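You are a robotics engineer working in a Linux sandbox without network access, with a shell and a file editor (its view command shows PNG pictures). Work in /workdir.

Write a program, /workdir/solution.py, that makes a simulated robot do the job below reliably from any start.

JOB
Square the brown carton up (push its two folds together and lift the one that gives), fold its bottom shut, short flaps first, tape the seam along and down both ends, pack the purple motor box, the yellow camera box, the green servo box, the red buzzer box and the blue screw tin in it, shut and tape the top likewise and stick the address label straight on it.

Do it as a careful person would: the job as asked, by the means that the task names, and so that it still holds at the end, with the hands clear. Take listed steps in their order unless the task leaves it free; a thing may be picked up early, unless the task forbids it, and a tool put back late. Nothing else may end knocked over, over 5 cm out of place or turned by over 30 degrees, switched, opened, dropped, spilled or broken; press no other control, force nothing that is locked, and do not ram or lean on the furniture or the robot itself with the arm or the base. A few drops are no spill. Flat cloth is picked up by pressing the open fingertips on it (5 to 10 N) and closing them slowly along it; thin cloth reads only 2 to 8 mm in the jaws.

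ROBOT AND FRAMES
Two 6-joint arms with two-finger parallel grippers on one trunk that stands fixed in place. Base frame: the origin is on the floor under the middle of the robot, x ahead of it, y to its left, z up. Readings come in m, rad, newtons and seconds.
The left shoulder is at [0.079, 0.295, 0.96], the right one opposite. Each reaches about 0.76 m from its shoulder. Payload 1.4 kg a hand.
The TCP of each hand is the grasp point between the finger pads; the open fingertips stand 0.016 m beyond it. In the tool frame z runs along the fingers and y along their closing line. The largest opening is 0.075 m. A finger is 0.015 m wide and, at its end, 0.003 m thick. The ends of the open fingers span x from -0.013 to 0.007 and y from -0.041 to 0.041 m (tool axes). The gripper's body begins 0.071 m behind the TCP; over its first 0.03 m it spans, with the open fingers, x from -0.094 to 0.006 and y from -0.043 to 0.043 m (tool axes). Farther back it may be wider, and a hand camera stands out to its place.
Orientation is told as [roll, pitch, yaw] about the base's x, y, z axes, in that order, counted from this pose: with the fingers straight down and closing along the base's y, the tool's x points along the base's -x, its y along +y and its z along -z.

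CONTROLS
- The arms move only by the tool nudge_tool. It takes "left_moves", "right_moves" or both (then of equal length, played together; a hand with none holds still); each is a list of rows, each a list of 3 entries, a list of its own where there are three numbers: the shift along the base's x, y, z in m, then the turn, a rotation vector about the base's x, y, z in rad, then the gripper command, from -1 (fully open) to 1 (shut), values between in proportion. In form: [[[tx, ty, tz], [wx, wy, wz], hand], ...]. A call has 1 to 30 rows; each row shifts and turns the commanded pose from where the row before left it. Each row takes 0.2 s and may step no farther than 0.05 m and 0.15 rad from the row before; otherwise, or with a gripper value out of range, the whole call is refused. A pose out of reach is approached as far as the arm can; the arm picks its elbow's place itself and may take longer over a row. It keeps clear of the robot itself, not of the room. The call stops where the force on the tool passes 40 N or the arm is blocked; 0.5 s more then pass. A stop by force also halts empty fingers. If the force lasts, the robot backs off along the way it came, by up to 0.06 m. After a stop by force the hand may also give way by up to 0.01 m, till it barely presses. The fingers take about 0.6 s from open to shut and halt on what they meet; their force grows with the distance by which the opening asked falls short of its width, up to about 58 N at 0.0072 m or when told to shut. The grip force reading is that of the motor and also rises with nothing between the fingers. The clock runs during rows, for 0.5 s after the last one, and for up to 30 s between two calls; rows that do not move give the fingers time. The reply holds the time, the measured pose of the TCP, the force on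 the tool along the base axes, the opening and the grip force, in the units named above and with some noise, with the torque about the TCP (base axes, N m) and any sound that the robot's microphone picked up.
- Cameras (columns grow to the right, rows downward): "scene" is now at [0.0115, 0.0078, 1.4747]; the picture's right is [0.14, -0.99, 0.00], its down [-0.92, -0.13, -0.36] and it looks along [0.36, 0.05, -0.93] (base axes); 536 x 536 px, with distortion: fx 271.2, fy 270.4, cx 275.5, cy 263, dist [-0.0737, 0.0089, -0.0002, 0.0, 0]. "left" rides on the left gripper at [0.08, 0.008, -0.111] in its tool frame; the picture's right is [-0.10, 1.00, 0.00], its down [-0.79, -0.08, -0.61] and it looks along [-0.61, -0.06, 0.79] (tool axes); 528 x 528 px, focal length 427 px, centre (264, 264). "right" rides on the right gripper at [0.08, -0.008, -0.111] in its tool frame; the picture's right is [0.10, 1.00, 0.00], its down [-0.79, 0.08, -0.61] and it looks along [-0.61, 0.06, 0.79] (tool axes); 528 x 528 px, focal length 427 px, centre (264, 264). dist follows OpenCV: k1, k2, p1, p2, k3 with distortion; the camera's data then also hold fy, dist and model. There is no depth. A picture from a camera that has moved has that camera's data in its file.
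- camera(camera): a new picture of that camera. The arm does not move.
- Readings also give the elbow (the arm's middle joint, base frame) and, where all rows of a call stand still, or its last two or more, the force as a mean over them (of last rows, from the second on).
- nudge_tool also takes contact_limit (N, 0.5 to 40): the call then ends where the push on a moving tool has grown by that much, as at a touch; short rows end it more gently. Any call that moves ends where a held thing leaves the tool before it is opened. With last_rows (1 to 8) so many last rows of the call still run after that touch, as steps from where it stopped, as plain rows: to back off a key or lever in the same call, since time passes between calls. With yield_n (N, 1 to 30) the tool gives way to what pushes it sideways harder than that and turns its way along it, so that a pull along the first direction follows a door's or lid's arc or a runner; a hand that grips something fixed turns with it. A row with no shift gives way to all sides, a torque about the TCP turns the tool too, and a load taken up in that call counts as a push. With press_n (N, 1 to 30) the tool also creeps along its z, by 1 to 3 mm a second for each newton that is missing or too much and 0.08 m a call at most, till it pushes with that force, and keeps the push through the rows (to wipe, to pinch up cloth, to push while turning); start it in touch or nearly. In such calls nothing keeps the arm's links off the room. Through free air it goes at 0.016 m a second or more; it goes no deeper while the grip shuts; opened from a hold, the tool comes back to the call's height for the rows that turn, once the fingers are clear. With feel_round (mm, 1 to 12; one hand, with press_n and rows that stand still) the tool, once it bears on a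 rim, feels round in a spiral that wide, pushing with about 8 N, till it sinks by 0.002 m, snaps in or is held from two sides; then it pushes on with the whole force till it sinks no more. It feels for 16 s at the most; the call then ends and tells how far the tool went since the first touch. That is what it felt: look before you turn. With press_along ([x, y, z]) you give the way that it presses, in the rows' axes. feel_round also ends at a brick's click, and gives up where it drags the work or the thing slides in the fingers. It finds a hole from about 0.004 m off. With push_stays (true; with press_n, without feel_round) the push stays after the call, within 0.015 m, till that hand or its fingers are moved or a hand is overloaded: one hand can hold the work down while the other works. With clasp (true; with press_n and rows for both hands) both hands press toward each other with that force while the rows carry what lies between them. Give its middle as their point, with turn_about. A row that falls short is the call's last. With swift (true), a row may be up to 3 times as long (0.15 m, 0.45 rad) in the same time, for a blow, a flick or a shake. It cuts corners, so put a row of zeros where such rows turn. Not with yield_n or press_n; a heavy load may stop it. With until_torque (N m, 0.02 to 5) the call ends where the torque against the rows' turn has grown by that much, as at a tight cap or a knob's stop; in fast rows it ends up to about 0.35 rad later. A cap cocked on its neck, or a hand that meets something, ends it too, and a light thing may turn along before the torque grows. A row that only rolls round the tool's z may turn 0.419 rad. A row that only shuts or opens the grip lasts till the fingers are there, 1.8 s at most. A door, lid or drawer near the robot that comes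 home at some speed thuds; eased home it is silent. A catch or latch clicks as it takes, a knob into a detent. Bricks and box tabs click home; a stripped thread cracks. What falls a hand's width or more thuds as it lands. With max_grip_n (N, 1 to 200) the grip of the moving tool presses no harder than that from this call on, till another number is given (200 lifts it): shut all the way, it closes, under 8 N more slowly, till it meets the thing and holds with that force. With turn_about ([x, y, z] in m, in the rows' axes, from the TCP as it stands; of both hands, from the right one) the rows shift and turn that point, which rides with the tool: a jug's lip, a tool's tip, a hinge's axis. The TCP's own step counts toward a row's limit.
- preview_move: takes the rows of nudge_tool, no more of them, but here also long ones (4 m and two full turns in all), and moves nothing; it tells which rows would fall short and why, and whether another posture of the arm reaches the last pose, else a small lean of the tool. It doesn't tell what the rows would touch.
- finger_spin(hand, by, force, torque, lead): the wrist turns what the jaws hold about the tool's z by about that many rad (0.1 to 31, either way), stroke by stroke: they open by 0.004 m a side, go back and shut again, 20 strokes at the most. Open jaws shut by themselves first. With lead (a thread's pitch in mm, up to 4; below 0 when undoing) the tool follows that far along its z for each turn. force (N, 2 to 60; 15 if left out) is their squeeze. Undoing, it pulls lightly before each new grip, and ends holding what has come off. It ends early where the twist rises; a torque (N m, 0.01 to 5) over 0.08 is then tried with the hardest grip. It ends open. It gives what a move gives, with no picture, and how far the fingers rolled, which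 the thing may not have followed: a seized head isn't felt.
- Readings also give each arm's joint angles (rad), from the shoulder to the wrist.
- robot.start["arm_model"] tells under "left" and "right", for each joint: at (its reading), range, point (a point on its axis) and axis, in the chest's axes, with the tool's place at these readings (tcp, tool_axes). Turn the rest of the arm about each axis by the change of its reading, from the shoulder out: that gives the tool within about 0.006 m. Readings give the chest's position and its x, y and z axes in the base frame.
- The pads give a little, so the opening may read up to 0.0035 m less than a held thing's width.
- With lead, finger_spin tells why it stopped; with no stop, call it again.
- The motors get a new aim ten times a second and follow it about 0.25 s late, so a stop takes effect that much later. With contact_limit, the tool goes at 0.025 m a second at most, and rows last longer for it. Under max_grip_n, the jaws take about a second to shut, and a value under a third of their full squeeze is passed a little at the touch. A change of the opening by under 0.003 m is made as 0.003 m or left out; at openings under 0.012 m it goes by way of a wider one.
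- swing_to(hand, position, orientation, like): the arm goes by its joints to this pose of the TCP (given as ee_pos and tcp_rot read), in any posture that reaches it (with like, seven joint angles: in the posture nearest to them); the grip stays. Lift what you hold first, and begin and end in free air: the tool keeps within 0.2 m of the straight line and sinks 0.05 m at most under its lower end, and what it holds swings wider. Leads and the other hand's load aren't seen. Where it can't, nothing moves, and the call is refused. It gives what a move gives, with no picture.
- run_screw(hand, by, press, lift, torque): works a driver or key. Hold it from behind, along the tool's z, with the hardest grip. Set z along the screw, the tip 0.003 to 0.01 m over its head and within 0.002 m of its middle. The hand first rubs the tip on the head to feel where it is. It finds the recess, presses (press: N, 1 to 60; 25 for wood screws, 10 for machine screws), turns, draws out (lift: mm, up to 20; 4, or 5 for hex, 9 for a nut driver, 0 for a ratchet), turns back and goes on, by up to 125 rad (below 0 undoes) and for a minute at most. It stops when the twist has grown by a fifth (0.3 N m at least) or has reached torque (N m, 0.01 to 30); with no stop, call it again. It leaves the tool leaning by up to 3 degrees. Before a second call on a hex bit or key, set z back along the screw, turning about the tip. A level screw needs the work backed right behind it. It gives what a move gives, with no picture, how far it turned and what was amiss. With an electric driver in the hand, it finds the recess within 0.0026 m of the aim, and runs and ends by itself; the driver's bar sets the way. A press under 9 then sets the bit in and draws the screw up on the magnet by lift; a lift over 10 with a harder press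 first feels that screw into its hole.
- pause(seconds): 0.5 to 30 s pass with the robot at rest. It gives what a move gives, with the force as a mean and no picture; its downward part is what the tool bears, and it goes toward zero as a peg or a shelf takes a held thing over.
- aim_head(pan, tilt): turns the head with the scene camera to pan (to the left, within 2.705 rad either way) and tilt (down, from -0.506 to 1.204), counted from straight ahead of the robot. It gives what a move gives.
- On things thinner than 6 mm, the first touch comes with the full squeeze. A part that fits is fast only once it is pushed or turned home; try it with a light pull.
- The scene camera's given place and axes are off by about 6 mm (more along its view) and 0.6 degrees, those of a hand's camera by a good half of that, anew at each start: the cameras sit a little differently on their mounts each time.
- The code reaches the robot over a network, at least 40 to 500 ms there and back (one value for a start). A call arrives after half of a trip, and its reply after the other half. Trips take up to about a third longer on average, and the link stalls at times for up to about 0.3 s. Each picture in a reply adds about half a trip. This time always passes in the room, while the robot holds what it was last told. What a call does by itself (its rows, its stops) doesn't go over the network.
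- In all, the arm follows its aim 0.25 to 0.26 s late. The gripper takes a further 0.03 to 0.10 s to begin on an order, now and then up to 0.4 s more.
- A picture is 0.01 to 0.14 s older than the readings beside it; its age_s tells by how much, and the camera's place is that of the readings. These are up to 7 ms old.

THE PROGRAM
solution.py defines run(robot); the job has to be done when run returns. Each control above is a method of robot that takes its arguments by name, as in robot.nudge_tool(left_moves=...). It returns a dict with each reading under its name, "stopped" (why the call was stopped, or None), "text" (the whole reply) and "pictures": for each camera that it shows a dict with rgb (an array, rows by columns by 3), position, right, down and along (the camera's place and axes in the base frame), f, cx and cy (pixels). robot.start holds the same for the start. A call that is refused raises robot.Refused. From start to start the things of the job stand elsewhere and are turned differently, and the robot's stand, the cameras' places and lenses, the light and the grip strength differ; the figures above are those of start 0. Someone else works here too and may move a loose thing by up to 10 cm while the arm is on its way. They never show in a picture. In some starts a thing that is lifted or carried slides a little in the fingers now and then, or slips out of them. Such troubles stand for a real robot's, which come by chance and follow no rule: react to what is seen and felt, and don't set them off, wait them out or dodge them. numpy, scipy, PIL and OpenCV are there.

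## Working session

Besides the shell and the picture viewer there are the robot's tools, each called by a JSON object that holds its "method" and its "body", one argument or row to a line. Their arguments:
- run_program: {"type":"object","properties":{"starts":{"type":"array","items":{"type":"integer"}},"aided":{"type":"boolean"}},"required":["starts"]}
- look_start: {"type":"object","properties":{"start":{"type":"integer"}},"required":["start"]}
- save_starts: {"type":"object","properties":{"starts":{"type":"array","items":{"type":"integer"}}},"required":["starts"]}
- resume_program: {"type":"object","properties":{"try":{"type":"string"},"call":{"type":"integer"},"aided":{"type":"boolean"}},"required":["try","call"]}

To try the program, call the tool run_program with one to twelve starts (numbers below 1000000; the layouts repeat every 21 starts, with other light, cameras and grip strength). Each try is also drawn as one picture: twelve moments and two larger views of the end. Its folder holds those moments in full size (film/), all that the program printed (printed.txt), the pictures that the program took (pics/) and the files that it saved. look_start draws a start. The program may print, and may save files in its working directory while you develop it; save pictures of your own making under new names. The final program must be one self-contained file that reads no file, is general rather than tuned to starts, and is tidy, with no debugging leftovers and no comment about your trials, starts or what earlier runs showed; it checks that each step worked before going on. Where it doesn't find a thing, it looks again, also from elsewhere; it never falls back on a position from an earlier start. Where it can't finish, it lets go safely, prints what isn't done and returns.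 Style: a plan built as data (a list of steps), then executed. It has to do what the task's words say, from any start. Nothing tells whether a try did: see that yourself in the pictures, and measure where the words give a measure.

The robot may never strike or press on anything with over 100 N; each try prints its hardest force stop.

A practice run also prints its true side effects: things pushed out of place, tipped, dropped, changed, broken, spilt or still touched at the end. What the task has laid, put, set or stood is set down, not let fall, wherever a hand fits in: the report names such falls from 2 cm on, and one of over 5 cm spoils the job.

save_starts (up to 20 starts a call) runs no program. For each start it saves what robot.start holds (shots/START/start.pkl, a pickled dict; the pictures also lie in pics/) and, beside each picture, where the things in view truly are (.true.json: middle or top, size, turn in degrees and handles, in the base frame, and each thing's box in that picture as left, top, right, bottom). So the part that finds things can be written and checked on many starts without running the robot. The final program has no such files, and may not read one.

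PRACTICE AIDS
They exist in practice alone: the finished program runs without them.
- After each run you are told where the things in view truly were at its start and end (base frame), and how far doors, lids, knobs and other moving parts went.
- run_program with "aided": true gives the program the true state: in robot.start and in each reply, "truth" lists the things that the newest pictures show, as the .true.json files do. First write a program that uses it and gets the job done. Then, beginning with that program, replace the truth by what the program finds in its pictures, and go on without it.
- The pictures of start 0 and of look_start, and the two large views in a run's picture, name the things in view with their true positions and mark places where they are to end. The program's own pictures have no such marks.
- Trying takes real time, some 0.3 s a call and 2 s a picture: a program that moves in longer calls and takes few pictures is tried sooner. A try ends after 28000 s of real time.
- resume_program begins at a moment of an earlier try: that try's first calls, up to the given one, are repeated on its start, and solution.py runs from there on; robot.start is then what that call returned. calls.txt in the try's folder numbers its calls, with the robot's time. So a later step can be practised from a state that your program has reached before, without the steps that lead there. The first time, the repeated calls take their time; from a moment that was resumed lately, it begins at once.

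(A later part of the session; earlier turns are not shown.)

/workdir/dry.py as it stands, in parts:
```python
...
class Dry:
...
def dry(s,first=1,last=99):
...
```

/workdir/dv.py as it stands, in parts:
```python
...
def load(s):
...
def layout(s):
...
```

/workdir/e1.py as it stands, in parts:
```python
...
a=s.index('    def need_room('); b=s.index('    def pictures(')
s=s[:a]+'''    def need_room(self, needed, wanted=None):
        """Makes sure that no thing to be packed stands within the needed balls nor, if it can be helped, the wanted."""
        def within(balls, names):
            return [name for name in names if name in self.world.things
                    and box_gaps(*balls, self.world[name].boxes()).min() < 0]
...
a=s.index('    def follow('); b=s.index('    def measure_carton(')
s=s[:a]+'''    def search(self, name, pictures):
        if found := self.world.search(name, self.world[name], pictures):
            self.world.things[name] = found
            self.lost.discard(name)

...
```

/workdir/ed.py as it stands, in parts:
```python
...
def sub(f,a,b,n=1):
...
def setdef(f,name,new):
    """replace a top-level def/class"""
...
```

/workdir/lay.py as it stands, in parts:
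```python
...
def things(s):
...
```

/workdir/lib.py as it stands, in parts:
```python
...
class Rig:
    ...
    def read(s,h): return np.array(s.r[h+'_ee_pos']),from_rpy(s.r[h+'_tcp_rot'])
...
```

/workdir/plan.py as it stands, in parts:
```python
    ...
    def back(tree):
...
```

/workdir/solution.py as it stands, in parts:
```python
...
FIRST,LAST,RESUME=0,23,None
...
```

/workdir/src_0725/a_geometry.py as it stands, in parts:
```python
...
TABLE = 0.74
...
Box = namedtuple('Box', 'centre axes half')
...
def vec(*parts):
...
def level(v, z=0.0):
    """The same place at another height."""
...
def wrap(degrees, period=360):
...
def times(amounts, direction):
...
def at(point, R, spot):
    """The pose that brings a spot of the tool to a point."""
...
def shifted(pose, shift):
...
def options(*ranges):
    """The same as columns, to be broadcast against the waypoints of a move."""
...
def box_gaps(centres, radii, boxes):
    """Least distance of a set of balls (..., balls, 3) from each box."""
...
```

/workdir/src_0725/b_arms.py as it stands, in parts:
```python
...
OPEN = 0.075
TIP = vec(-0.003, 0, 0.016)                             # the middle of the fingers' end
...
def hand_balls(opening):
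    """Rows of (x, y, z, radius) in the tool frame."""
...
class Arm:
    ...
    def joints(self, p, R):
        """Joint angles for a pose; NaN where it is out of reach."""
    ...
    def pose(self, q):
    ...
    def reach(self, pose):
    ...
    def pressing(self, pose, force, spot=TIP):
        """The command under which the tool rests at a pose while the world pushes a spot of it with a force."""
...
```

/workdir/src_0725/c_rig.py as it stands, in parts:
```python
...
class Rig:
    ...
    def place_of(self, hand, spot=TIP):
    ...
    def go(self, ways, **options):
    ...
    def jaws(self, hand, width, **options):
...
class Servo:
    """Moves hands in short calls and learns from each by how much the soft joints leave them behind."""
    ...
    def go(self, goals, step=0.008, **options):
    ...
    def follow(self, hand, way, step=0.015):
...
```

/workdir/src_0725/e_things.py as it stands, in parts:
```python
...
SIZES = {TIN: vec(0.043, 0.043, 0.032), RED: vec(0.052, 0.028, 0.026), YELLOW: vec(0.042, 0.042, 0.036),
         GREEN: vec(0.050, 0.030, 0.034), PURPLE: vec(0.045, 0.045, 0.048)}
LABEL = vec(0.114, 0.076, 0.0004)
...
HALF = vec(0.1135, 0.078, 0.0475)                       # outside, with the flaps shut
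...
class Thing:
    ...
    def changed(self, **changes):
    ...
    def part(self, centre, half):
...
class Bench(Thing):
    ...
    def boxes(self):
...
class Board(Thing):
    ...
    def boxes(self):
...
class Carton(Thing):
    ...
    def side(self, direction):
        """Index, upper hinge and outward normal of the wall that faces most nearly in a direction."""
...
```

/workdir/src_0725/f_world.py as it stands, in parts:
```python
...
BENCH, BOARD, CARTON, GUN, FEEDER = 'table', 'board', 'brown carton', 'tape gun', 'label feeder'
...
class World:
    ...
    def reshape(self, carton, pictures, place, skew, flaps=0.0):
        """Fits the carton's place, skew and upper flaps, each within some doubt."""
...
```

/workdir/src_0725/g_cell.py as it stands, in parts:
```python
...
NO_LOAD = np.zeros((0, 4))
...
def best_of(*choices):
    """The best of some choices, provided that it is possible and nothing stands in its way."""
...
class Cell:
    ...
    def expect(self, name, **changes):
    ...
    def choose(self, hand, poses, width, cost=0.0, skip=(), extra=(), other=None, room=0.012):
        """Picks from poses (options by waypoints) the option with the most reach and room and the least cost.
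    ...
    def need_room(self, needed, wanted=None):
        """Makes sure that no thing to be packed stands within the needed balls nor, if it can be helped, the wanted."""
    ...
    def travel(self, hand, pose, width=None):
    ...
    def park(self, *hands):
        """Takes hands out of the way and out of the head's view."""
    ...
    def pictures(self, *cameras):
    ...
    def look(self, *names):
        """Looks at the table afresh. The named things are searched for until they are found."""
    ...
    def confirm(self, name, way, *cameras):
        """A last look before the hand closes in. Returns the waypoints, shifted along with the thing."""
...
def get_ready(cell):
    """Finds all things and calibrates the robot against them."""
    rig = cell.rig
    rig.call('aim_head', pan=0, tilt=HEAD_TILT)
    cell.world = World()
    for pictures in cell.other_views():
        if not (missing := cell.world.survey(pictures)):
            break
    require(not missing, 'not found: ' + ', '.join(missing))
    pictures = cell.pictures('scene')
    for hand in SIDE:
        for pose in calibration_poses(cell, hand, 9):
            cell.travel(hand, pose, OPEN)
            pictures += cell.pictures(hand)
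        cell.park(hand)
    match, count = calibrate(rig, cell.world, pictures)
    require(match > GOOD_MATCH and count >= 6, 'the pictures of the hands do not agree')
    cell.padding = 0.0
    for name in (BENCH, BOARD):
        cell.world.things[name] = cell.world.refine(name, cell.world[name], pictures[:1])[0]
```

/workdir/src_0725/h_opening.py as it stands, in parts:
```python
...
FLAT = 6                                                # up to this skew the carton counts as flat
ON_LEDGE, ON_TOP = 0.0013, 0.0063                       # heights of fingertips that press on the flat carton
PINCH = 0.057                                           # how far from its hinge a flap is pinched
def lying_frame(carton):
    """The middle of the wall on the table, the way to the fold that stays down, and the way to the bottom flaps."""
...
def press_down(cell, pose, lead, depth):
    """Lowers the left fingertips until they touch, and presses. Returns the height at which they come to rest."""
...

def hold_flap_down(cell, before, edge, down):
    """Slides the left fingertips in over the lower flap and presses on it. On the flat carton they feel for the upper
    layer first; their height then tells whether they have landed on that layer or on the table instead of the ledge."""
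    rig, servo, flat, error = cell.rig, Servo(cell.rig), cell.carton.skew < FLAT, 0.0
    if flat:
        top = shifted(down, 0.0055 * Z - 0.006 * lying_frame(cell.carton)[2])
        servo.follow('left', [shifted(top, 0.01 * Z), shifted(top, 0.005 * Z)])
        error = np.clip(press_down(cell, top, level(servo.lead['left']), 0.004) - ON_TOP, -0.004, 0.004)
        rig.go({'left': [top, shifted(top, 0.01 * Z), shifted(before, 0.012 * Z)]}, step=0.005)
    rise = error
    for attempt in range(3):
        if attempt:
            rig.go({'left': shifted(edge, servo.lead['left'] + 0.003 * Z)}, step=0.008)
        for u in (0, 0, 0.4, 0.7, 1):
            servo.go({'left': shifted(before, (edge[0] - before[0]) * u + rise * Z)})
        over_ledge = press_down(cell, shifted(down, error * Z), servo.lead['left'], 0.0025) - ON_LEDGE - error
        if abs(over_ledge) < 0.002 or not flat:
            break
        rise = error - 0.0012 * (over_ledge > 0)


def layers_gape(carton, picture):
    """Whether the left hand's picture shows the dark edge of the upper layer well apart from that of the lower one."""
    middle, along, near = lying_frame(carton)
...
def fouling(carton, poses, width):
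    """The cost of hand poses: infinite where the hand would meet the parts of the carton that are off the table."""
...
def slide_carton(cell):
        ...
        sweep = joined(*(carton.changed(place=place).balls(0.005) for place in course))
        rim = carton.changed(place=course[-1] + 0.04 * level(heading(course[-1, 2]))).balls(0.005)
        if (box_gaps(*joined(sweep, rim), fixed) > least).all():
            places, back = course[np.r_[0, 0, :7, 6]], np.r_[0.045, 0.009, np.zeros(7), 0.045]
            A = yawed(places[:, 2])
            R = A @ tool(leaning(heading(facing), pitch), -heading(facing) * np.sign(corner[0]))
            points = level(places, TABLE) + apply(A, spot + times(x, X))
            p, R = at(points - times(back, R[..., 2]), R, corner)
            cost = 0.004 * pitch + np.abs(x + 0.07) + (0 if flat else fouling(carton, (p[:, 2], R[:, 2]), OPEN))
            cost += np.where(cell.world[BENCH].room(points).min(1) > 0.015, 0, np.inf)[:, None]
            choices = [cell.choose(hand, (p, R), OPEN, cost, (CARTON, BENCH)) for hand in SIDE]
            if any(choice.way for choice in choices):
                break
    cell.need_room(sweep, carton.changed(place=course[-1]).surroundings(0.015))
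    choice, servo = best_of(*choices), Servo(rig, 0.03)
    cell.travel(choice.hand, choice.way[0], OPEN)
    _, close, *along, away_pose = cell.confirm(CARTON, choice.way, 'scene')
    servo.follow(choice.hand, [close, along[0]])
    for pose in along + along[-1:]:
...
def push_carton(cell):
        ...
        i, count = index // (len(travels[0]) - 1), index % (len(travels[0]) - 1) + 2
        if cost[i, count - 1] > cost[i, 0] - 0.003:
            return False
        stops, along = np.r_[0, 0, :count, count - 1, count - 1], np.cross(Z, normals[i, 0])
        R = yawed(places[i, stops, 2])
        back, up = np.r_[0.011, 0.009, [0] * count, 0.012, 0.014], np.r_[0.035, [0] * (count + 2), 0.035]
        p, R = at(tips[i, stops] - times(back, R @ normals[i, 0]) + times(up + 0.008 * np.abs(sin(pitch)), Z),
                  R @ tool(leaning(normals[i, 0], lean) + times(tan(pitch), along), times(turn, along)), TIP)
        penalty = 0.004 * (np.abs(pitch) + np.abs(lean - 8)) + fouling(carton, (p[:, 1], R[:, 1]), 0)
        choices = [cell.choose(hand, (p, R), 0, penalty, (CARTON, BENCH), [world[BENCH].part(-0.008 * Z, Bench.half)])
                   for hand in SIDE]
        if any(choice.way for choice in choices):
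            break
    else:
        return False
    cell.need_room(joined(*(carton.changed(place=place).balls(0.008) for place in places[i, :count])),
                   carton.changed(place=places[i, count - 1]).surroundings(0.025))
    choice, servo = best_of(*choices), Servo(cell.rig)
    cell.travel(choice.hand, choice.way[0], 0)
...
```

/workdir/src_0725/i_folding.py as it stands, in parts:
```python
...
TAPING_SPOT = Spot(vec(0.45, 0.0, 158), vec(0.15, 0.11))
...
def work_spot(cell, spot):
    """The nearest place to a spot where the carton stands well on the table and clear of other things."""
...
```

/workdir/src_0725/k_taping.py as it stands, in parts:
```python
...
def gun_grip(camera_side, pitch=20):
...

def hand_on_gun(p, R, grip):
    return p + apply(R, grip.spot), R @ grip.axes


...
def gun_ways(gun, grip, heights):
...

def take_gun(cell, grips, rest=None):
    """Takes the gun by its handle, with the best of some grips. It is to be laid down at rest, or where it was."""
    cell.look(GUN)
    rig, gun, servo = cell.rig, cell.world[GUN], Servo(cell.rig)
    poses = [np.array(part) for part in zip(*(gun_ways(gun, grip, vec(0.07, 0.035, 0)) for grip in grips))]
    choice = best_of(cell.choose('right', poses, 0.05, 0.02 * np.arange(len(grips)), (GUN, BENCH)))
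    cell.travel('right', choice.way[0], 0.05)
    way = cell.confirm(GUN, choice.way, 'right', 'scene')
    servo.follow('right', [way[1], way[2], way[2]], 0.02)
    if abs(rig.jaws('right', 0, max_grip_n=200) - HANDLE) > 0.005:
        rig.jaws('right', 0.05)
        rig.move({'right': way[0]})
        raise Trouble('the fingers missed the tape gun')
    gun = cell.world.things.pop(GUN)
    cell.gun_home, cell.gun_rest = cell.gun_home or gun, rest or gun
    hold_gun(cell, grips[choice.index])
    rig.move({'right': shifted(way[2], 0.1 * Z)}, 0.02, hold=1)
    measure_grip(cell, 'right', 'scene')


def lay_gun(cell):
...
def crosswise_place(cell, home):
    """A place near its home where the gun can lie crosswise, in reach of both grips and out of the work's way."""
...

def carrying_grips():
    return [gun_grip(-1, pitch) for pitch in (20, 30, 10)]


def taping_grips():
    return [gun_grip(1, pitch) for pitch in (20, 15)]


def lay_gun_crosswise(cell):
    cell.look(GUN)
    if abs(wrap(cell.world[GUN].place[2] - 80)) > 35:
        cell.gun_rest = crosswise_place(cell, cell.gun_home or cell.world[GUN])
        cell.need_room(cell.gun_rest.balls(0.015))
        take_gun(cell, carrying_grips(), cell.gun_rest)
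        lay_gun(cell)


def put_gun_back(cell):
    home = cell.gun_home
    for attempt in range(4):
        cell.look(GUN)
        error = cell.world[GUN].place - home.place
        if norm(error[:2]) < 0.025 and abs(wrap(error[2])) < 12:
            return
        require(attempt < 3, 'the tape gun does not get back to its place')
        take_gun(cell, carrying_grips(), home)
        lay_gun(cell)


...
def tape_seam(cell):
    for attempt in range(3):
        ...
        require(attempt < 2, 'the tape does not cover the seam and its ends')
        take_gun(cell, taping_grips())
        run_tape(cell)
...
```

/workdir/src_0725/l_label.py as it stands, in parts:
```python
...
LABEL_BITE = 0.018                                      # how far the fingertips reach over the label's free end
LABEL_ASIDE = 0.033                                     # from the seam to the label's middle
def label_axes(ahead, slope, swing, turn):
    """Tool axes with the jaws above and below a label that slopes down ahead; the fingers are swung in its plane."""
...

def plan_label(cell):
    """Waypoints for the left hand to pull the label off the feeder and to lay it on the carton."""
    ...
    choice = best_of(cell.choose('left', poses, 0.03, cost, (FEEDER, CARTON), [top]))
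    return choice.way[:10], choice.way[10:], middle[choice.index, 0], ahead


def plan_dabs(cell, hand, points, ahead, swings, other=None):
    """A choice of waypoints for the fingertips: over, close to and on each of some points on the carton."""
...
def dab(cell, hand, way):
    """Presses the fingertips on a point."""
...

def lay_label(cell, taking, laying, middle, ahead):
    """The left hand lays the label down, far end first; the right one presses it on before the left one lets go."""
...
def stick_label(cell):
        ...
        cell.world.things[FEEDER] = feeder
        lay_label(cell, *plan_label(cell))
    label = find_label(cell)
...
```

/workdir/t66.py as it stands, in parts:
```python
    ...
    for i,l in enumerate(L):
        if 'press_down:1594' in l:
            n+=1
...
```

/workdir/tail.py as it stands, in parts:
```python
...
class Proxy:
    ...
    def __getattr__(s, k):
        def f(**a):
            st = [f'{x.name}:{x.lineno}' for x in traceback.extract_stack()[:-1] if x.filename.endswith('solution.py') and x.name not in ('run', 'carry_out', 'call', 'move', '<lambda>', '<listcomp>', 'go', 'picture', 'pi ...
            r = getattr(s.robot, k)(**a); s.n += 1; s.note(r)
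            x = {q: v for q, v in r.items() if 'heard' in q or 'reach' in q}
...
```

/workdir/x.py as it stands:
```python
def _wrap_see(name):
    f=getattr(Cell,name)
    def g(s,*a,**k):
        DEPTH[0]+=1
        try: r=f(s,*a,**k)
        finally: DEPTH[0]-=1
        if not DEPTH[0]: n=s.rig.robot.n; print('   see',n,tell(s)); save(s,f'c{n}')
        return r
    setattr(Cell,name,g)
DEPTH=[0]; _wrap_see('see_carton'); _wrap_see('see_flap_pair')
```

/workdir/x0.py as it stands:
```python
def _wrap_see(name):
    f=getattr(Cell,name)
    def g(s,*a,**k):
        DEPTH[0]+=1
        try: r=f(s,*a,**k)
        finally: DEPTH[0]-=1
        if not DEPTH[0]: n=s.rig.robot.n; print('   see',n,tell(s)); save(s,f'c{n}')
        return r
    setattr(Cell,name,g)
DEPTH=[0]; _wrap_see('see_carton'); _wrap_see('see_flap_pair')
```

View /workdir/v/a.png

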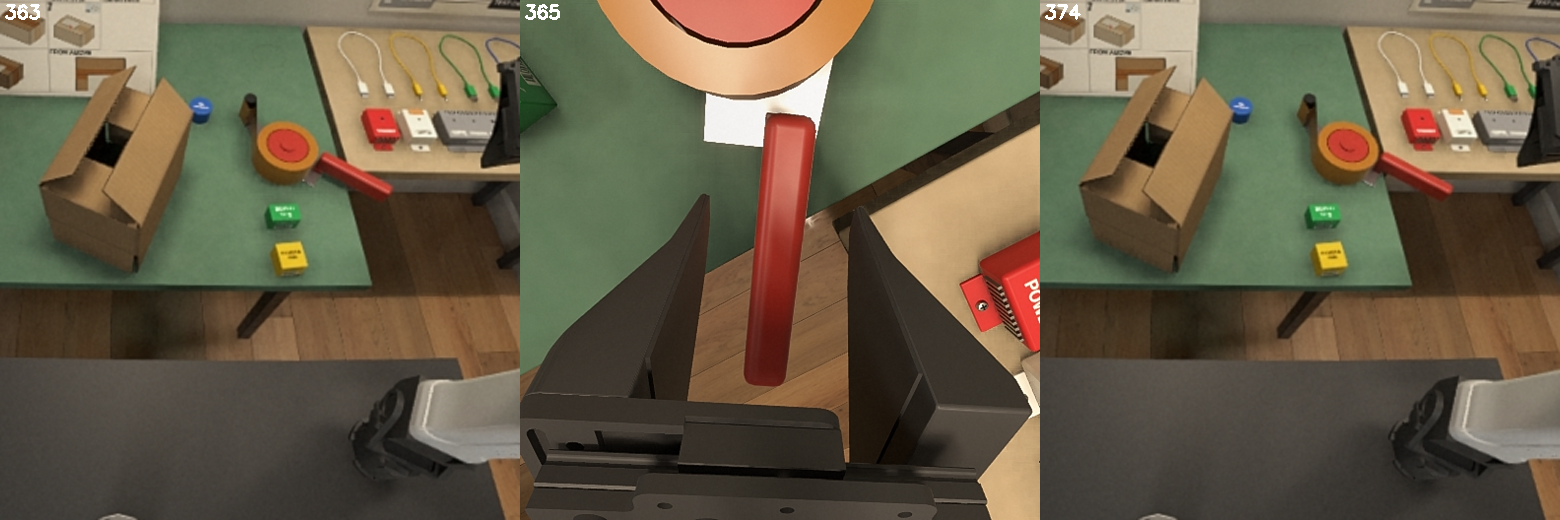

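```bash
cd /workdir && cat ed.py && python - <<'E'
from ed import *
sub('h',"ON_LEDGE, ON_TOP = 0.0013, 0.0063  ","ON_LEDGE, ON_TOP = 0.0030, 0.0105  ")
setdef('h','press_down','''def press_down(cell, pose, lead):
    """Lowers the left fingertips until they touch, and presses without letting them slip back. Returns the height at
    which they come to rest."""
    rig, near = cell.rig, lying_frame(cell.carton)[2]
    rig.go({'left': shifted(pose, lead - 0.0035 * Z)}, step=0.002, hold=1)
    touch = rig.pose('left')[0] + level(lead) - 0.0015 * near, pose[1]
    rig.go({'left': rig.arms['left'].pressing(touch, 9 * Z + 1.5 * near)}, step=0.003, hold=2)
    return rig.place_of('left')[2] - TABLE
''')
setdef('h','hold_flap_down','''def hold_flap_down(cell, before, edge, down):
    """Slides the left fingertips in over the lower flap and presses on it. On the flat carton they feel for the upper
    layer's height first, and push against its edge as they sink; their height then tells if they are on the ledge."""
    rig, servo, near = cell.rig, Servo(cell.rig), lying_frame(cell.carton)[2]
    if cell.carton.skew >= FLAT:
        servo.follow('left', [before, before, edge, edge], 0.006)
        return press_down(cell, down, servo.lead['left'])
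    top = shifted(down, (ON_TOP - ON_LEDGE) * Z - 0.006 * near)
    servo.follow('left', [shifted(top, 0.009 * Z), shifted(top, 0.004 * Z)])
    error = np.clip(press_down(cell, top, level(servo.lead['left'])) - ON_TOP, -0.005, 0.004)
    rig.go({'left': [shifted(top, 0.003 * Z), shifted(top, 0.01 * Z), shifted(before, 0.012 * Z)]}, step=0.005)
    rise = error - 0.0018
    for attempt, deeper in enumerate((0.006, 0.014, 0.022)):
        if attempt:
            rig.go({'left': shifted(edge, servo.lead['left'] + 0.004 * Z - (deeper - 0.014) * near)}, step=0.008)
        start, end = before[0] - (deeper - 0.006) * near, edge[0] - deeper * near
        for u in (0, 0, 0.35, 0.7, 1):
            servo.go({'left': (start + (end - start) * u + rise * Z, before[1])})
        over_ledge = press_down(cell, shifted(down, error * Z - deeper * near), servo.lead['left']) - ON_LEDGE - error
        if -0.002 < over_ledge < 0.0035:
            break
        rise -= 0.0015 * (over_ledge > 0)
''')
setdef('h','fouling','''def fouling(boxes, poses, balls, least=0.003):
    """The cost of options of hand poses: infinite where some balls of the hand would come too near to boxes."""
    p, R = poses
    gaps = box_gaps(p[..., None, :] + balls[:, :3] @ np.swapaxes(R, -1, -2), balls[:, 3], boxes)
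    return np.where(gaps.reshape(len(p), -1).min(1) > least, 0, np.inf)[:, None]
''')
sub('h',"""            cost = 0.004 * pitch + np.abs(x + 0.07) + (0 if flat else fouling(carton, (p[:, 2], R[:, 2]), OPEN))
""","""            cost = 0.004 * pitch + np.abs(x + 0.07)
            cost += 0 if flat else fouling(carton.boxes()[3:], (p[:, 2], R[:, 2]), hand_balls(OPEN))
""")
sub('h',"""        penalty = 0.004 * (np.abs(pitch) + np.abs(lean - 8)) + fouling(carton, (p[:, 1], R[:, 1]), 0)
""","""        penalty = 0.004 * (np.abs(pitch) + np.abs(lean - 8))
        penalty += fouling(carton.boxes()[3:], (p[:, 1], R[:, 1]), hand_balls(0))
""")
sub('h',"        return press_down(cell, down, servo.lead['left'])\n","        press_down(cell, down, servo.lead['left'])\n        return\n")
# gun
sub('k','''def take_gun(cell, grips, rest=None):''','''def plan_gun_grip(cell, grips):
    ways = [gun_ways(cell.world[GUN], grip, vec(0.07, 0.035, 0)) for grip in grips]
    return cell.choose('right', [*map(np.array, zip(*ways))], 0.05, 0.02 * np.arange(len(grips)), (GUN, BENCH))


def take_gun(cell, grips, rest=None):''')
sub('k','''    rig, gun, servo = cell.rig, cell.world[GUN], Servo(cell.rig)
    poses = [np.array(part) for part in zip(*(gun_ways(gun, grip, vec(0.07, 0.035, 0)) for grip in grips))]
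    choice = best_of(cell.choose('right', poses, 0.05, 0.02 * np.arange(len(grips)), (GUN, BENCH)))
''','''    rig, servo, choice = cell.rig, Servo(cell.rig), best_of(plan_gun_grip(cell, grips))
''')
sub('k','''def carrying_grips():
    return [gun_grip(-1, pitch) for pitch in (20, 30, 10)]


def taping_grips():
    return [gun_grip(1, pitch) for pitch in (20, 15)]


def lay_gun_crosswise(cell):
    cell.look(GUN)
    if abs(wrap(cell.world[GUN].place[2] - 80)) > 35:
        cell.gun_rest = crosswise_place(cell, cell.gun_home or cell.world[GUN])
        cell.need_room(cell.gun_rest.balls(0.015))
        take_gun(cell, carrying_grips(), cell.gun_rest)
        lay_gun(cell)
''','''def lay_gun_crosswise(cell, grips=TAPING_GRIPS):
    """Lays the gun crosswise, unless it can be taken with one of some grips as it lies."""
    cell.look(GUN)
    if not plan_gun_grip(cell, grips).way:
        cell.gun_rest = crosswise_place(cell, cell.gun_home or cell.world[GUN])
        cell.need_room(cell.gun_rest.balls(0.015))
        usual = CARRYING_GRIPS + TAPING_GRIPS
        take_gun(cell, usual if plan_gun_grip(cell, usual).way else ODD_GRIPS, cell.gun_rest)
        lay_gun(cell)
''')
sub('k','''def hand_on_gun(''','''CARRYING_GRIPS = [gun_grip(-1, pitch) for pitch in (20, 30, 10)]
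TAPING_GRIPS = [gun_grip(1, pitch) for pitch in (20, 15)]
ODD_GRIPS = [gun_grip(side, pitch) for pitch in (0, 35, -12) for side in (1, -1)]


def hand_on_gun(''')
sub('k',"        take_gun(cell, carrying_grips(), home)","        lay_gun_crosswise(cell, CARRYING_GRIPS)\n        take_gun(cell, CARRYING_GRIPS, home)")
sub('k',"take_gun(cell, taping_grips())","take_gun(cell, TAPING_GRIPS)")
# calibration
sub('g','''            cell.travel(hand, pose, OPEN)
            pictures += cell.pictures(hand)
''','''            with contextlib.suppress(Trouble):          # any posture serves, so one may be left out
                cell.travel(hand, pose, OPEN)
                pictures += cell.pictures(hand)
''')
# label
setdef('l','plan_label','''def taking_poses(feeder, slope, swing, turn):
    """Waypoints for the left hand to pinch the label's free end and to pull it off the feeder."""
    centre, A = feeder.pose()
    s = LABEL_BITE - LABEL[0] / 2 - vec(0.058, 0.038, 0.023, 0.01, 0, 0.002, 0.01, 0.023, 0.038, 0.048)
    z = vec(0.005, 0, 0, 0, 0, 0.012, 0.03, 0.055, 0.08, 0.12)
    return at(centre - times(s, A[:, 0]) + times(z, Z), label_axes(-A[:, 0], slope, swing, turn), TIP)


def laying_poses(carton, slope, swing, turn, side):
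    """Waypoints for the left hand to lay the label on one side of the seam, far end first, and to draw back."""
    ahead, z = carton.side(X)[2], vec(0.1, 0.08, 0.068, 0.055, 0.04, 0.025, 0.014, 0.007)
    s = np.r_[[-0.02] * 3, LABEL[0] / 2 - np.sqrt((LABEL[0] - LABEL_BITE) ** 2 - z[3:] ** 2)]
    s, z = np.r_[s, s[-1] - vec(0.008, 0.016, 0.025, 0.04, 0.06)], np.r_[z, 0.0146, 0.016, 0.018, 0.021, 0.05]
    points = label_middle(carton, side) + times(s, ahead) + times(z, Z)
    return at(points, label_axes(ahead, np.maximum(slope - 6, 22), swing, turn), TIP)


def label_middle(carton, side):
    return carton.pose()[0] + HALF[2] * Z + times(side * LABEL_ASIDE, np.cross(Z, carton.side(X)[2]))


def plan_label(cell, grip=None):
    """The grip on the label (slope, swing, turn), the left hand's waypoints for taking and for laying it, and the
    right hand's for pressing it on. With a grip given, the label has been taken already."""
    carton, balls = cell.carton, hand_balls(0.03)
    *grips, side = options(*(np.reshape(grip, (3, 1)) if grip else ((20, 28, 36), range(-60, 61, 15), (-1, 1))), (1, -1))
    taking, laying = ([np.broadcast_to(part, poses[0].shape + part.shape[3:]) for part in poses] for poses in
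                      (taking_poses(cell.world[FEEDER], *grips), laying_poses(carton, *grips, side)))
    whole = [Box(*carton.pose(), HALF)]
    cost = 0.01 * grips[0] + 0.003 * np.abs(grips[1]) + 0.03 * (grips[2] - side)
    cost += fouling(whole, laying, balls[balls[:, 2] < -0.05], 0.006) + (0 if grip else fouling(whole, taking, balls, 0.012))
    poses = laying if grip else [np.concatenate(pair, 1) for pair in zip(taking, laying)]
    choice = best_of(cell.choose('left', poses, 0.03, cost, (FEEDER, CARTON), [Box(*carton.pose(), HALF - 0.024 * Z)]))
    taking, laying = choice.way[:-laying[0].shape[1]], choice.way[-laying[0].shape[1]:]
    ahead, arm = carton.side(X)[2], cell.rig.arms['left']
    points = label_middle(carton, side[choice.index, 0]) + times(vec(0.038, 0.005), ahead)
    dabs = plan_dabs(cell, 'right', points, ahead, range(0, 360, 30), arm.balls(arm.joints(*laying[7]), hand_balls(0.014)))
    return [values[choice.index, 0] for values in grips], taking, laying, best_of(dabs).way
''')
setdef('l','lay_label','''def take_label(cell, taking, laying):
    rig, servo, ahead = cell.rig, Servo(cell.rig), cell.carton.side(X)[2]
    cell.travel('left', taking[0], 0.032)
    taking = cell.confirm(FEEDER, taking, 'left', 'scene')
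    servo.follow('left', taking[:5], 0.008)
    rig.jaws('left', 0, max_grip_n=200)
    servo.follow('left', taking[5:], 0.008)
    cell.expect(FEEDER, loaded=False)
    cell.load['left'] = np.array([np.r_[TIP + (s * ahead + y * np.cross(Z, ahead) + z * Z) @ laying[0][1], 0.02]
                                  for y in (-0.02, 0.02) for s, z in ((0.02, -0.012), (0.06, -0.045))])


def carton_stays(cell):
    """Whether the carton is still where it was; if it is not, its new place is taken over."""
    try:
        cell.confirm(CARTON, [], 'scene')
    except Moved:
        return False
    return True


def lay_label(cell):
    """The left hand lays the label down, far end first; the right one presses it on before the left one lets go."""
    rig, servo, (grip, taking, laying, dabs) = cell.rig, Servo(cell.rig), plan_label(cell)
    take_label(cell, taking, laying)
    try:
        for _ in range(3):
            cell.travel('left', laying[0])
            if carton_stays(cell):
                break
            laying, dabs = plan_label(cell, grip)[2:]
    finally:
        cell.load['left'] = NO_LOAD
    servo.follow('left', laying[1:8], 0.008)
    cell.travel('right', dabs[0], 0)
    dab(cell, 'right', dabs[:3])
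    rig.go({'right': [dabs[1], dabs[0]]}, step=0.02)
    dab(cell, 'right', dabs[3:])
    rig.jaws('left', 0.014)
    servo.follow('left', laying[8:], 0.008)
    rig.go({'right': [dabs[4], dabs[3]]}, step=0.02)
''')
sub('l',"lay_label(cell, *plan_label(cell))","lay_label(cell)")
E
cat src/a_geometry.py | sed -n 1,170p; sed -n 1,110p src/i_folding.py
```

```text
import glob
def sub(f,a,b,n=1):
    f=glob.glob('/workdir/src/'+f+'*')[0]; s=open(f).read(); assert s.count(a)==n,(f,a[:60],s.count(a)); open(f,'w').write(s.replace(a,b))
def setdef(f,name,new):
    """replace a top-level def/class"""
    import re
    f=glob.glob('/workdir/src/'+f+'*')[0]; s=open(f).read(); m=re.search(r'^(def|class) '+name+r'\b.*?(?=^\S|\Z)',s,re.S|re.M); assert m,name
    tail=m.group(0)[len(m.group(0).rstrip('\n')):]; open(f,'w').write(s[:m.start()]+new.strip('\n')+tail+s[m.end():])
"""Square up, tape, pack, shut and label a carton with two arms.

The program first calibrates arms and cameras against the things on the table, then works through PLAN (at the end
of the file). Things are found by fitting their outlines in the pictures, hand poses are picked by a search over
reach and clearance, and every step is checked before the next one begins.

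Lengths are in m, angles of things in degrees, joint angles in rad. A pose is (position, rotation matrix); a
waypoint may carry the opening of the jaws as a third entry.
"""
import contextlib
import copy
import functools
import itertools
from collections import namedtuple

import cv2
import numpy as np
from scipy.spatial.transform import Rotation

X, Y, Z = np.eye(3)
TABLE = 0.74
SIDE = {'left': 1, 'right': -1}
OTHER = {'left': 'right', 'right': 'left'}

Box = namedtuple('Box', 'centre axes half')


class Trouble(Exception):
    """A step did not work out."""


def require(condition, message):
    if not condition:
        raise Trouble(message)


# ---------------------------------------------------------------------------------------------------------------------
# Geometry (all functions take stacks of vectors and matrices as well)
# ---------------------------------------------------------------------------------------------------------------------

def vec(*parts):
    return np.array(parts, float)


def norm(v):
    return np.linalg.norm(v, axis=-1)


def unit(v):
    v = np.asarray(v, float)
    return v / norm(v)[..., None]


def level(v, z=0.0):
    """The same place at another height."""
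    return v * vec(1, 1, 0) + Z * z


def sin(degrees):
    return np.sin(np.radians(degrees))


def cos(degrees):
    return np.cos(np.radians(degrees))


def tan(degrees):
    return np.tan(np.radians(degrees))


def wrap(degrees, period=360):
    return (degrees + period / 2) % period - period / 2


def times(amounts, direction):
    return np.asarray(amounts, float)[..., None] * direction


def heading(degrees):
    return times(cos(degrees), X) + times(sin(degrees), Y)


def bearing(v):
    return np.degrees(np.arctan2(v[..., 1], v[..., 0]))


def spin(rotvec):
    rotvec = np.asarray(rotvec, float)
    return Rotation.from_rotvec(rotvec.reshape(-1, 3)).as_matrix().reshape(rotvec.shape + (3,))


def unspin(R):
    return Rotation.from_matrix(R).as_rotvec()


def about(axis, degrees):
    return spin(times(np.radians(degrees), axis))


def axial(index, radians):
    """Rotation about the x, y or z axis."""
    i, j = (index + 1) % 3, (index + 2) % 3
    R = np.zeros(np.shape(radians) + (3, 3))
    R[..., index, index] = 1
    R[..., i, i] = R[..., j, j] = np.cos(radians)
    R[..., j, i] = np.sin(radians)
    R[..., i, j] = -R[..., j, i]
    return R


def yawed(degrees):
    return axial(2, np.radians(degrees))


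def apply(R, v):
    return (R @ np.asarray(v, float)[..., None])[..., 0]


def tool(z, x):
    """Tool axes with the fingers along z and the camera side towards x."""
    z, x = np.broadcast_arrays(unit(z), x)
    x = unit(x - times((x * z).sum(-1), z))
    return np.stack([x, np.cross(z, x), z], -1)


def leaning(direction, degrees):
    """Downwards, tipped towards a level direction."""
    return times(tan(degrees), direction) - Z


def at(point, R, spot):
    """The pose that brings a spot of the tool to a point."""
    return point - apply(R, spot), R


def shifted(pose, shift):
    return (pose[0] + shift,) + tuple(pose[1:])


def grid(*ranges):
    """All combinations of the ranges, as one array for each."""
    return np.array(list(itertools.product(*ranges)), float).T


def options(*ranges):
    """The same as columns, to be broadcast against the waypoints of a move."""
    return grid(*ranges)[..., None]


def joined(*ball_sets):
    """Several sets of balls (centres, radii) as one."""
    return (np.concatenate([centres.reshape(-1, 3) for centres, _ in ball_sets]),
            np.concatenate([np.broadcast_to(radii, centres.shape[:-1]).ravel() for centres, radii in ball_sets]))


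def ball_gap(centres, radii, other_centres, other_radii):
    """Least distance between two sets of balls."""
    squares = ((centres ** 2).sum(-1)[..., None] + (other_centres ** 2).sum(-1)[..., None, :]
               - 2 * centres @ np.swapaxes(other_centres, -1, -2))
    return (np.sqrt(np.maximum(squares, 0)) - radii[:, None] - other_radii).min((-1, -2))


def box_gaps(centres, radii, boxes):
    """Least distance of a set of balls (..., balls, 3) from each box."""
    gaps = []
    for centre, axes, half in boxes:
        d = np.abs((centres - centre) @ axes) - half
        gaps.append((norm(np.maximum(d, 0)) + np.minimum(d.max(-1), 0) - radii).min(-1))
    return np.stack(gaps, -1)


# ---------------------------------------------------------------------------------------------------------------------
# Moving the standing carton, folding its flaps and turning it over
# ---------------------------------------------------------------------------------------------------------------------

# Where the carton is best reached for a job, as (x, y, yaw), half the length and width that it needs there, and the
# part of that which has to be on the table.
Spot = namedtuple('Spot', 'place half foot', defaults=[HALF[:2]])
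OPENING_SPOT = Spot(vec(0.47, 0.05, 90), vec(0.21, 0.125), vec(0.11, 0.14))
SHORT_FLAP_SPOT = Spot(vec(0.45, 0.03, 90), vec(0.135, 0.1))
TAPING_SPOT = Spot(vec(0.45, 0.0, 158), vec(0.15, 0.11))
PACKING_SPOT = Spot(vec(0.44, 0.03, 90), vec(0.17, 0.1))


def work_spot(cell, spot):
    """The nearest place to a spot where the carton stands well on the table and clear of other things."""
    shifts = grid(np.arange(-0.05, 0.1, 0.01), np.arange(-0.08, 0.09, 0.01), [0]).T
    middles, R = level(spot.place, TABLE + 0.04) + shifts, yawed(spot.place[2])
    area = middles[:, None] + grid(*(np.linspace(-h, h, 9) for h in spot.half), [0]).T @ R.T
    corners = middles[:, None] + grid(*((-h, h) for h in spot.foot), [0]).T @ R.T
    cost = norm(shifts) + 5 * np.maximum(-0.004 - cell.world[BENCH].room(corners).min(1), 0)
    for name, thing in cell.world.things.items():
        if name not in (BENCH, CARTON):
            overlap = np.maximum(0.01 - box_gaps(area - 0.02 * Z * (name in SIZES), 0, thing.boxes()).min(1), 0)
            cost += overlap * (1.5 if name in SIZES else 10)
    return level(middles[cost.argmin()], spot.place[2])


def drag(cell, goal):
    """Pinches an upright flap and slides the carton to a place, or half way there."""
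    carton, rig = cell.carton, cell.rig
    change, u = np.r_[goal[:2] - carton.place[:2], wrap(goal[2] - carton.place[2], 180)], np.linspace(0, 1, 7)
    fixed = cell.world.boxes(CARTON, BENCH, *cell.items())
    courses = [carton.place + change * np.stack([u ** k, u ** k, u ** (1 / k)], -1) for k in (1, 0.4, 2.5)]
    sweeps = [joined(*(carton.changed(place=place).balls(0.008) for place in course)) for course in courses]
    best = int(np.argmax([min(box_gaps(*sweep, fixed).min(), 0.01) for sweep in sweeps]))
    cell.need_room(sweeps[best], joined(*(carton.changed(place=place).surroundings(0.024) for place in courses[best])))
    pitch, turn, aside = options(range(-50, 51, 10), (1, -1), (0, -0.03, 0.03))
    candidates = []
    for stops, side in itertools.product(([0, 0, 1, 2, 3, 4, 5, 6, 6], [0, 0, 1, 2, 3, 3]), range(4)):
        flap, places = carton.boxes()[3 * side + 2], courses[best][stops]
        if abs(carton.flaps[1, side]) > 25:
            continue
        along, turns = flap.axes[:, 1], yawed(places[:, 2] - carton.place[2])
        point = flap.centre + flap.axes[:, 0] * (PINCH - FLAP / 2) + times(aside, along) - level(carton.place)
        p = level(places) + apply(turns, point)
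        p[:, [0, -1]] += 0.055 * Z
        R = turns @ tool(leaning(along, pitch), times(turn, along))
        cost = 0.003 * np.abs(pitch) + 3 * np.abs(aside) + 0.5 * (pitch * turn > 25) + 0.5 * (len(stops) < 9)
        for hand in SIDE:
            choice = cell.choose(hand, (p, R), 0.05, cost, (CARTON,))
            candidates.append(choice._replace(index=places[-1]))
    choice = best_of(*candidates)
    hand, servo = choice.hand, Servo(rig)
    cell.travel(hand, choice.way[0], 0.05)
    way = cell.confirm(CARTON, choice.way[:2], 'scene') + choice.way[2:]
    servo.follow(hand, way[:2])
    if caught := rig.jaws(hand, 0, max_grip_n=200) > 0.001:
        rig.go({hand: [shifted(pose, servo.lead[hand]) for pose in way[2:-1]]}, step=0.012, turn=0.08)
        servo.go({hand: way[-2]})
        cell.expect(CARTON, place=choice.index)
    rig.jaws(hand, 0.04)
    rig.nudge(hand, 0.055 * Z)
    require(caught, 'the fingers missed the flap')


def slide_to(cell, spot, slack=1):
    for slack in slack + np.arange(5) / 4:
        cell.look(CARTON)
        cell.see_carton(skew=2, flaps=4)
        error = (goal := work_spot(cell, spot)) - cell.carton.place
        if norm(error[:2]) < 0.014 * slack and abs(wrap(error[2], 180)) < 4 * slack:
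            return
        drag(cell, goal)
    raise Trouble('the carton does not get to its place')


def away(normal):
    """The level direction along a wall that leads away from the robot."""
    along = np.cross(normal, Z)
    return along * np.sign(along[0])


def crease_short_flap(cell, hand):
    """One hand backs the opposite wall. The other folds the flap in with one finger and then squeezes it against its
    wall, so that it stays shut."""
    carton, rig, helper = cell.carton, cell.rig, OTHER[hand]
    side, hinge, out = carton.side(Y * SIDE[hand])
    ahead, push = away(out), 0.012
    lean, pitch, turn = options((38, 29), (5, 20, 35, 45), (1, -1))
    wall = carton.side(-out)[1] - 0.012 * ahead - 0.025 * Z
    poses = at(wall - times(vec(0.04, CARD / 2 - push), out), tool(leaning(out, lean) + times(tan(pitch), ahead),
                                                                  times(turn, ahead)), 0.018 * Z)
    brace = best_of(cell.choose(helper, poses, 0, 0.002 * (pitch - lean), (CARTON,)))

    a, r = np.arange(0, 111, 10), 0.058
    inside = np.r_[-0.035, -0.02, r * sin(a) - 0.005 * cos(a), 0.045, 0.03, 0.013, 0.003, 0.05, 0.05]
    height = np.r_[r, r, r * cos(a) + 0.002 * sin(a), [-0.02] * 5, 0.035]
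    widths = np.r_[[OPEN] * (len(a) + 2), 0.055, 0.035, 0.02, 0, OPEN, OPEN]
    high, low = options(range(0, 51, 5), range(0, 36, 5))
    R = tool(leaning(ahead, low + (high - low) * (height + 0.02) / (r + 0.02)), -ahead)
    poses = at(hinge - 0.012 * ahead + times(push - inside + widths / 2, out) + times(height, Z), R, TIP)
    cost = 0.002 * high + 0.005 * low + 0.002 * np.abs(high - low)
    fold = best_of(cell.choose(hand, poses, OPEN, cost, (CARTON,), other=brace.swept))

    way = [shifted(fold.way[0], 0.01 * out)] + [pose + (width,) for pose, width in zip(fold.way[1:], widths[1:])]
    (beside, against), way = cell.approach_carton({helper: brace.way, hand: way}, (0, OPEN)).values()
    rig.go({helper: against}, step=0.015)
    servo = Servo(rig, 0.02)
    try:
```

```bash
cd /workdir && python - <<'E'
from ed import *
sub('k','''        lay_gun_crosswise(cell)
        cell.look(CARTON)
        if min(''','''        cell.look(CARTON)
        if min(''')
sub('k','''        take_gun(cell, TAPING_GRIPS)
''','''        lay_gun_crosswise(cell)
        take_gun(cell, TAPING_GRIPS)
''')
E
cat > t67.py <<'E'
from dry import *
import dry
dv.print=lambda *a:dry.LOG.append('<'+str(a[0]).split(': ',1)[-1]+'>'); dv.let_go_safely=dry._raise
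for s in range(21):
  out=[]
  for d in ((0,0,0),(-0.012,0.012,0),(-0.02,0.03,3),(0,0.04,-4)):
    r=Dry(); c=Cell(r); r.cell=c; c.world=layout(s); c.padding=0; dry.LOG=[]; dry.V=False
    for n in SIZES: c.world.things.pop(n)
    c.world.things[CARTON]=c.carton.changed(lying=False,skew=90,flaps=np.full((2,4),90.),place=work_spot(c,TAPING_SPOT)+d); c.park()
    try: g,t,l,db=plan_label(c); out.append(','.join(f'{v:.0f}' for v in g)+' '+' '.join(dry.LOG)); plan_label(c,g)
    except Trouble as e: out.append('FAIL '+str(e)[:90])
  print(s,c.world[FEEDER].place.round(2),out)
E
python t67.py
```

```text
0 [   0.44    0.34 -185.  ] ['36,-15,-1 ', '36,-15,-1 ', '36,-30,-1 ', '36,-15,-1 ']
1 [   0.55    0.34 -180.  ] ['36,0,-1 ', '36,0,-1 ', '36,0,-1 ', '36,0,-1 ']
2 [   0.54    0.36 -209.  ] ['36,0,-1 ', '36,0,-1 ', '36,0,-1 ', '36,-15,-1 ']
3 [   0.64    0.29 -163.  ] ['36,0,-1 ', '36,0,-1 ', '36,0,-1 ', '36,0,-1 ']
4 [   0.61    0.37 -204.  ] ['36,0,-1 ', '36,0,-1 ', '36,0,-1 ', '36,0,-1 ']
5 [   0.61    0.37 -169.  ] ['36,0,-1 ', '36,0,-1 ', '36,0,-1 ', '36,0,-1 ']
6 [   0.47    0.35 -169.  ] ['36,-30,-1 ', '36,-30,-1 ', '36,-30,-1 ', '36,-30,-1 ']
7 [   0.59    0.38 -189.  ] ['36,0,-1 ', '36,0,-1 ', '36,0,-1 ', '36,0,-1 ']
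8 [   0.5     0.24 -180.  ] ['36,0,1 ', '36,0,1 ', '36,0,1 ', '36,-30,-1 ']
9 [   0.55    0.42 -165.  ] ['36,0,-1 ', '36,0,-1 ', '36,0,1 ', '36,-15,-1 ']
10 [   0.52    0.25 -159.  ] ['36,-15,1 ', '36,-15,-1 ', '36,-15,-1 ', '36,-15,-1 ']
11 [   0.65    0.25 -201.  ] ['36,0,-1 ', '36,0,-1 ', '36,0,-1 ', '36,0,-1 ']
12 [   0.55    0.28 -175.  ] ['36,0,-1 ', '36,0,-1 ', '36,0,1 ', '36,-15,-1 ']
13 [   0.51    0.33 -188.  ] ['36,0,-1 ', '36,0,-1 ', '36,0,-1 ', '36,-15,-1 ']
14 [   0.51    0.42 -210.  ] ['36,0,-1 ', '36,0,-1 ', '36,0,-1 ', '36,-15,-1 ']
15 [   0.5     0.33 -170.  ] ['36,-15,-1 ', '36,-15,-1 ', '36,0,1 ', '36,-15,-1 ']
16 [   0.52    0.32 -156.  ] ['36,0,1 ', '36,0,1 ', '36,0,1 ', '36,-15,-1 ']
17 [   0.59    0.31 -164.  ] ['36,0,-1 ', '36,0,-1 ', '36,0,-1 ', '36,0,-1 ']
18 [   0.5    0.3 -180. ] ['36,-15,-1 ', '36,-15,-1 ', '36,0,-1 ', '36,-15,-1 ']
19 [   0.47    0.23 -177.  ] ['36,0,1 ', '36,-30,-1 ', '36,-30,-1 ', '36,-30,-1 ']
20 [   0.55    0.3  -180.  ] ['36,0,-1 ', '36,0,-1 ', '36,0,-1 ', '36,0,-1 ']
```

```bash
cd /workdir && cat mods.py; cat > t68.py <<'E'
from dry import *
import dry
src=open('src_0725/l_label.py').read(); i=src.index('def plan_label'); j=src.index('def plan_dabs'); exec(src[i:j].replace('plan_label','old_plan').replace("return choice.way[:10], choice.way[10:], middle[choice.index, 0], ahead","return [v[choice.index,0] for v in (slope,swing,turn,side)],choice"))
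for s in range(21):
    r=Dry(); c=Cell(r); r.cell=c; c.world=layout(s); c.padding=0; dry.LOG=[]; dry.V=False
    for n in SIZES: c.world.things.pop(n)
    c.world.things[CARTON]=c.carton.changed(lying=False,skew=90,flaps=np.full((2,4),90.),place=work_spot(c,TAPING_SPOT)+(-0.01,0.008,0)); c.park()
    g,ch=old_plan(c); A=c.rig.arms['left']; W=[Box(*c.carton.pose(),HALF)]
    gap=lambda way:min(A.gaps(A.joints(*p),hand_balls(0.03),W)[0] for p in way)*1000
    g2,t,l,db=plan_label(c); print(s,[int(v) for v in g],f'{gap(ch.way[:10]):.0f}',[int(v) for v in g2],f'{gap(t):.0f}',f'm{min(A.reach(p) for p in t+l):.2f}')
E
python t68.py
```

```text
import glob
def source(pattern='[a-y]_*.py'): return ''.join(open(f).read() for f in sorted(glob.glob('/workdir/src/'+pattern)))
0 [36, -15, -1, 1] 190 [36, -15, -1] 190 m0.23
1 [20, -15, -1, 1] 149 [36, 0, -1] 116 m0.31
2 [20, 0, -1, -1] 219 [36, 0, -1] 216 m0.22
3 [20, 0, -1, 1] 18 [36, 0, -1] 49 m0.23
4 [20, 0, -1, 1] 210 [36, 0, -1] 211 m0.31
5 [20, -15, -1, 1] 126 [36, 0, -1] 108 m0.31
6 [36, 15, 1, 1] 86 [36, -30, -1] 179 m0.30
7 [20, 0, -1, 1] 165 [36, 0, -1] 171 m0.31
8 [28, 0, 1, 1] 30 [36, 0, 1] 31 m0.21
9 [28, 0, 1, 1] 151 [36, 0, -1] 135 m0.22
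10 [28, 0, 1, 1] -13 [36, -15, -1] 45 m0.15
11 [20, 0, -1, 1] 96 [36, 0, -1] 105 m0.34
12 [28, 0, 1, 1] 50 [36, 0, -1] 49 m0.22
13 [28, 0, -1, -1] 119 [36, 0, -1] 121 m0.22
14 [20, 0, -1, -1] 280 [36, 0, -1] 274 m0.22
15 [28, 0, 1, 1] 87 [36, -15, -1] 116 m0.20
16 [20, 0, 1, 1] 30 [36, 0, 1] 38 m0.37
17 [20, 0, 1, 1] 47 [36, 0, -1] 51 m0.28
18 [20, -30, -1, 1] 151 [36, -15, -1] 115 m0.23
19 [36, 0, 1, 1] 10 [36, -30, -1] 95 m0.17
20 [28, 0, -1, 1] 65 [36, 0, -1] 72 m0.32
```

```bash
cd /workdir && python - <<'E'
from ed import *
sub('l',"balls[balls[:, 2] < -0.05], 0.006)","balls[balls[:, 2] < -0.05], 0)")
E
python t68.py; python t67.py | grep -c FAIL
```

```text
0 [36, -15, -1, 1] 190 [36, -15, -1] 190 m0.23
1 [20, -15, -1, 1] 149 [28, 0, -1] 111 m0.22
2 [20, 0, -1, -1] 219 [20, 0, -1] 219 m0.23
3 [20, 0, -1, 1] 18 [20, 0, -1] 18 m0.22
4 [20, 0, -1, 1] 210 [20, 0, -1] 210 m0.22
5 [20, -15, -1, 1] 126 [20, 0, -1] 92 m0.16
6 [36, 15, 1, 1] 86 [36, 15, 1] 86 m0.25
7 [20, 0, -1, 1] 165 [20, 0, -1] 165 m0.22
8 [28, 0, 1, 1] 30 [28, 0, 1] 30 m0.14
9 [28, 0, 1, 1] 151 [28, 0, 1] 151 m0.27
10 [28, 0, 1, 1] -13 [36, -15, -1] 45 m0.15
11 [20, 0, -1, 1] 96 [20, 0, -1] 96 m0.25
12 [28, 0, 1, 1] 50 [28, 0, 1] 50 m0.27
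13 [28, 0, -1, -1] 119 [28, 0, -1] 119 m0.23
14 [20, 0, -1, -1] 280 [20, 0, -1] 280 m0.23
15 [28, 0, 1, 1] 87 [28, 0, 1] 87 m0.14
16 [20, 0, 1, 1] 30 [20, 0, 1] 30 m0.27
17 [20, 0, 1, 1] 47 [20, 0, 1] 47 m0.32
18 [20, -30, -1, 1] 151 [36, -15, -1] 115 m0.23
19 [36, 0, 1, 1] 10 [36, -30, -1] 95 m0.17
20 [28, 0, -1, 1] 65 [28, 0, -1] 65 m0.24
0
```

```bash
cd /workdir && python - <<'E'
s=open('tail.py').read()
s=s.replace("            r = getattr(s.robot, k)(**a); s.n += 1","            if s.n > 420 + 45 * LAST: raise RuntimeError('call budget')\n            r = getattr(s.robot, k)(**a); s.n += 1")
open('tail.py','w').write(s)
E
cat build.py; (timeout 250 python dry.py 3 10 > d1.txt 2>&1 & timeout 250 python dry.py 15 19 > d2.txt 2>&1; wait); cat d1.txt d2.txt; cp x0.py x.py; python build.py 0 1
```

```text
"""build.py final | build.py FIRST LAST [RESUME] ; extra dev code in x.py"""
import sys,mods,os,re
s=mods.source(); a=sys.argv[1:]
if a[0]!='final':
    s+=open('/workdir/tail.py').read()+f"FIRST,LAST,RESUME={a[0]},{a[1]},{a[2] if len(a)>2 else None!r}\n"+open('/workdir/x.py').read()
    if len(a)>2:
        d,n=a[2].split('/'); print([l[:40] for l in open(f'/workdir/runs/{d}/printed.txt') if l.startswith(f'[{n[1:]}]')])
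open('/workdir/solution.py','w').write(s); compile(s,'s','exec')
3 1086s/22s [1] aside yellow 0.13, aside green 0.09, aside blue 0.09, push 0.52,0.00,86
10 1072s/26s [1] aside green 0.11, aside yellow 0.07, push 0.50,-0.04,93
15 1077s/24s [1] aside yellow 0.08, aside green 0.29, push 0.45,0.03,91
19 1089s/26s [1] aside blue 0.10, aside yellow 0.12, slide 0.48,-0.00,90, push 0.48,-0.05,90
```

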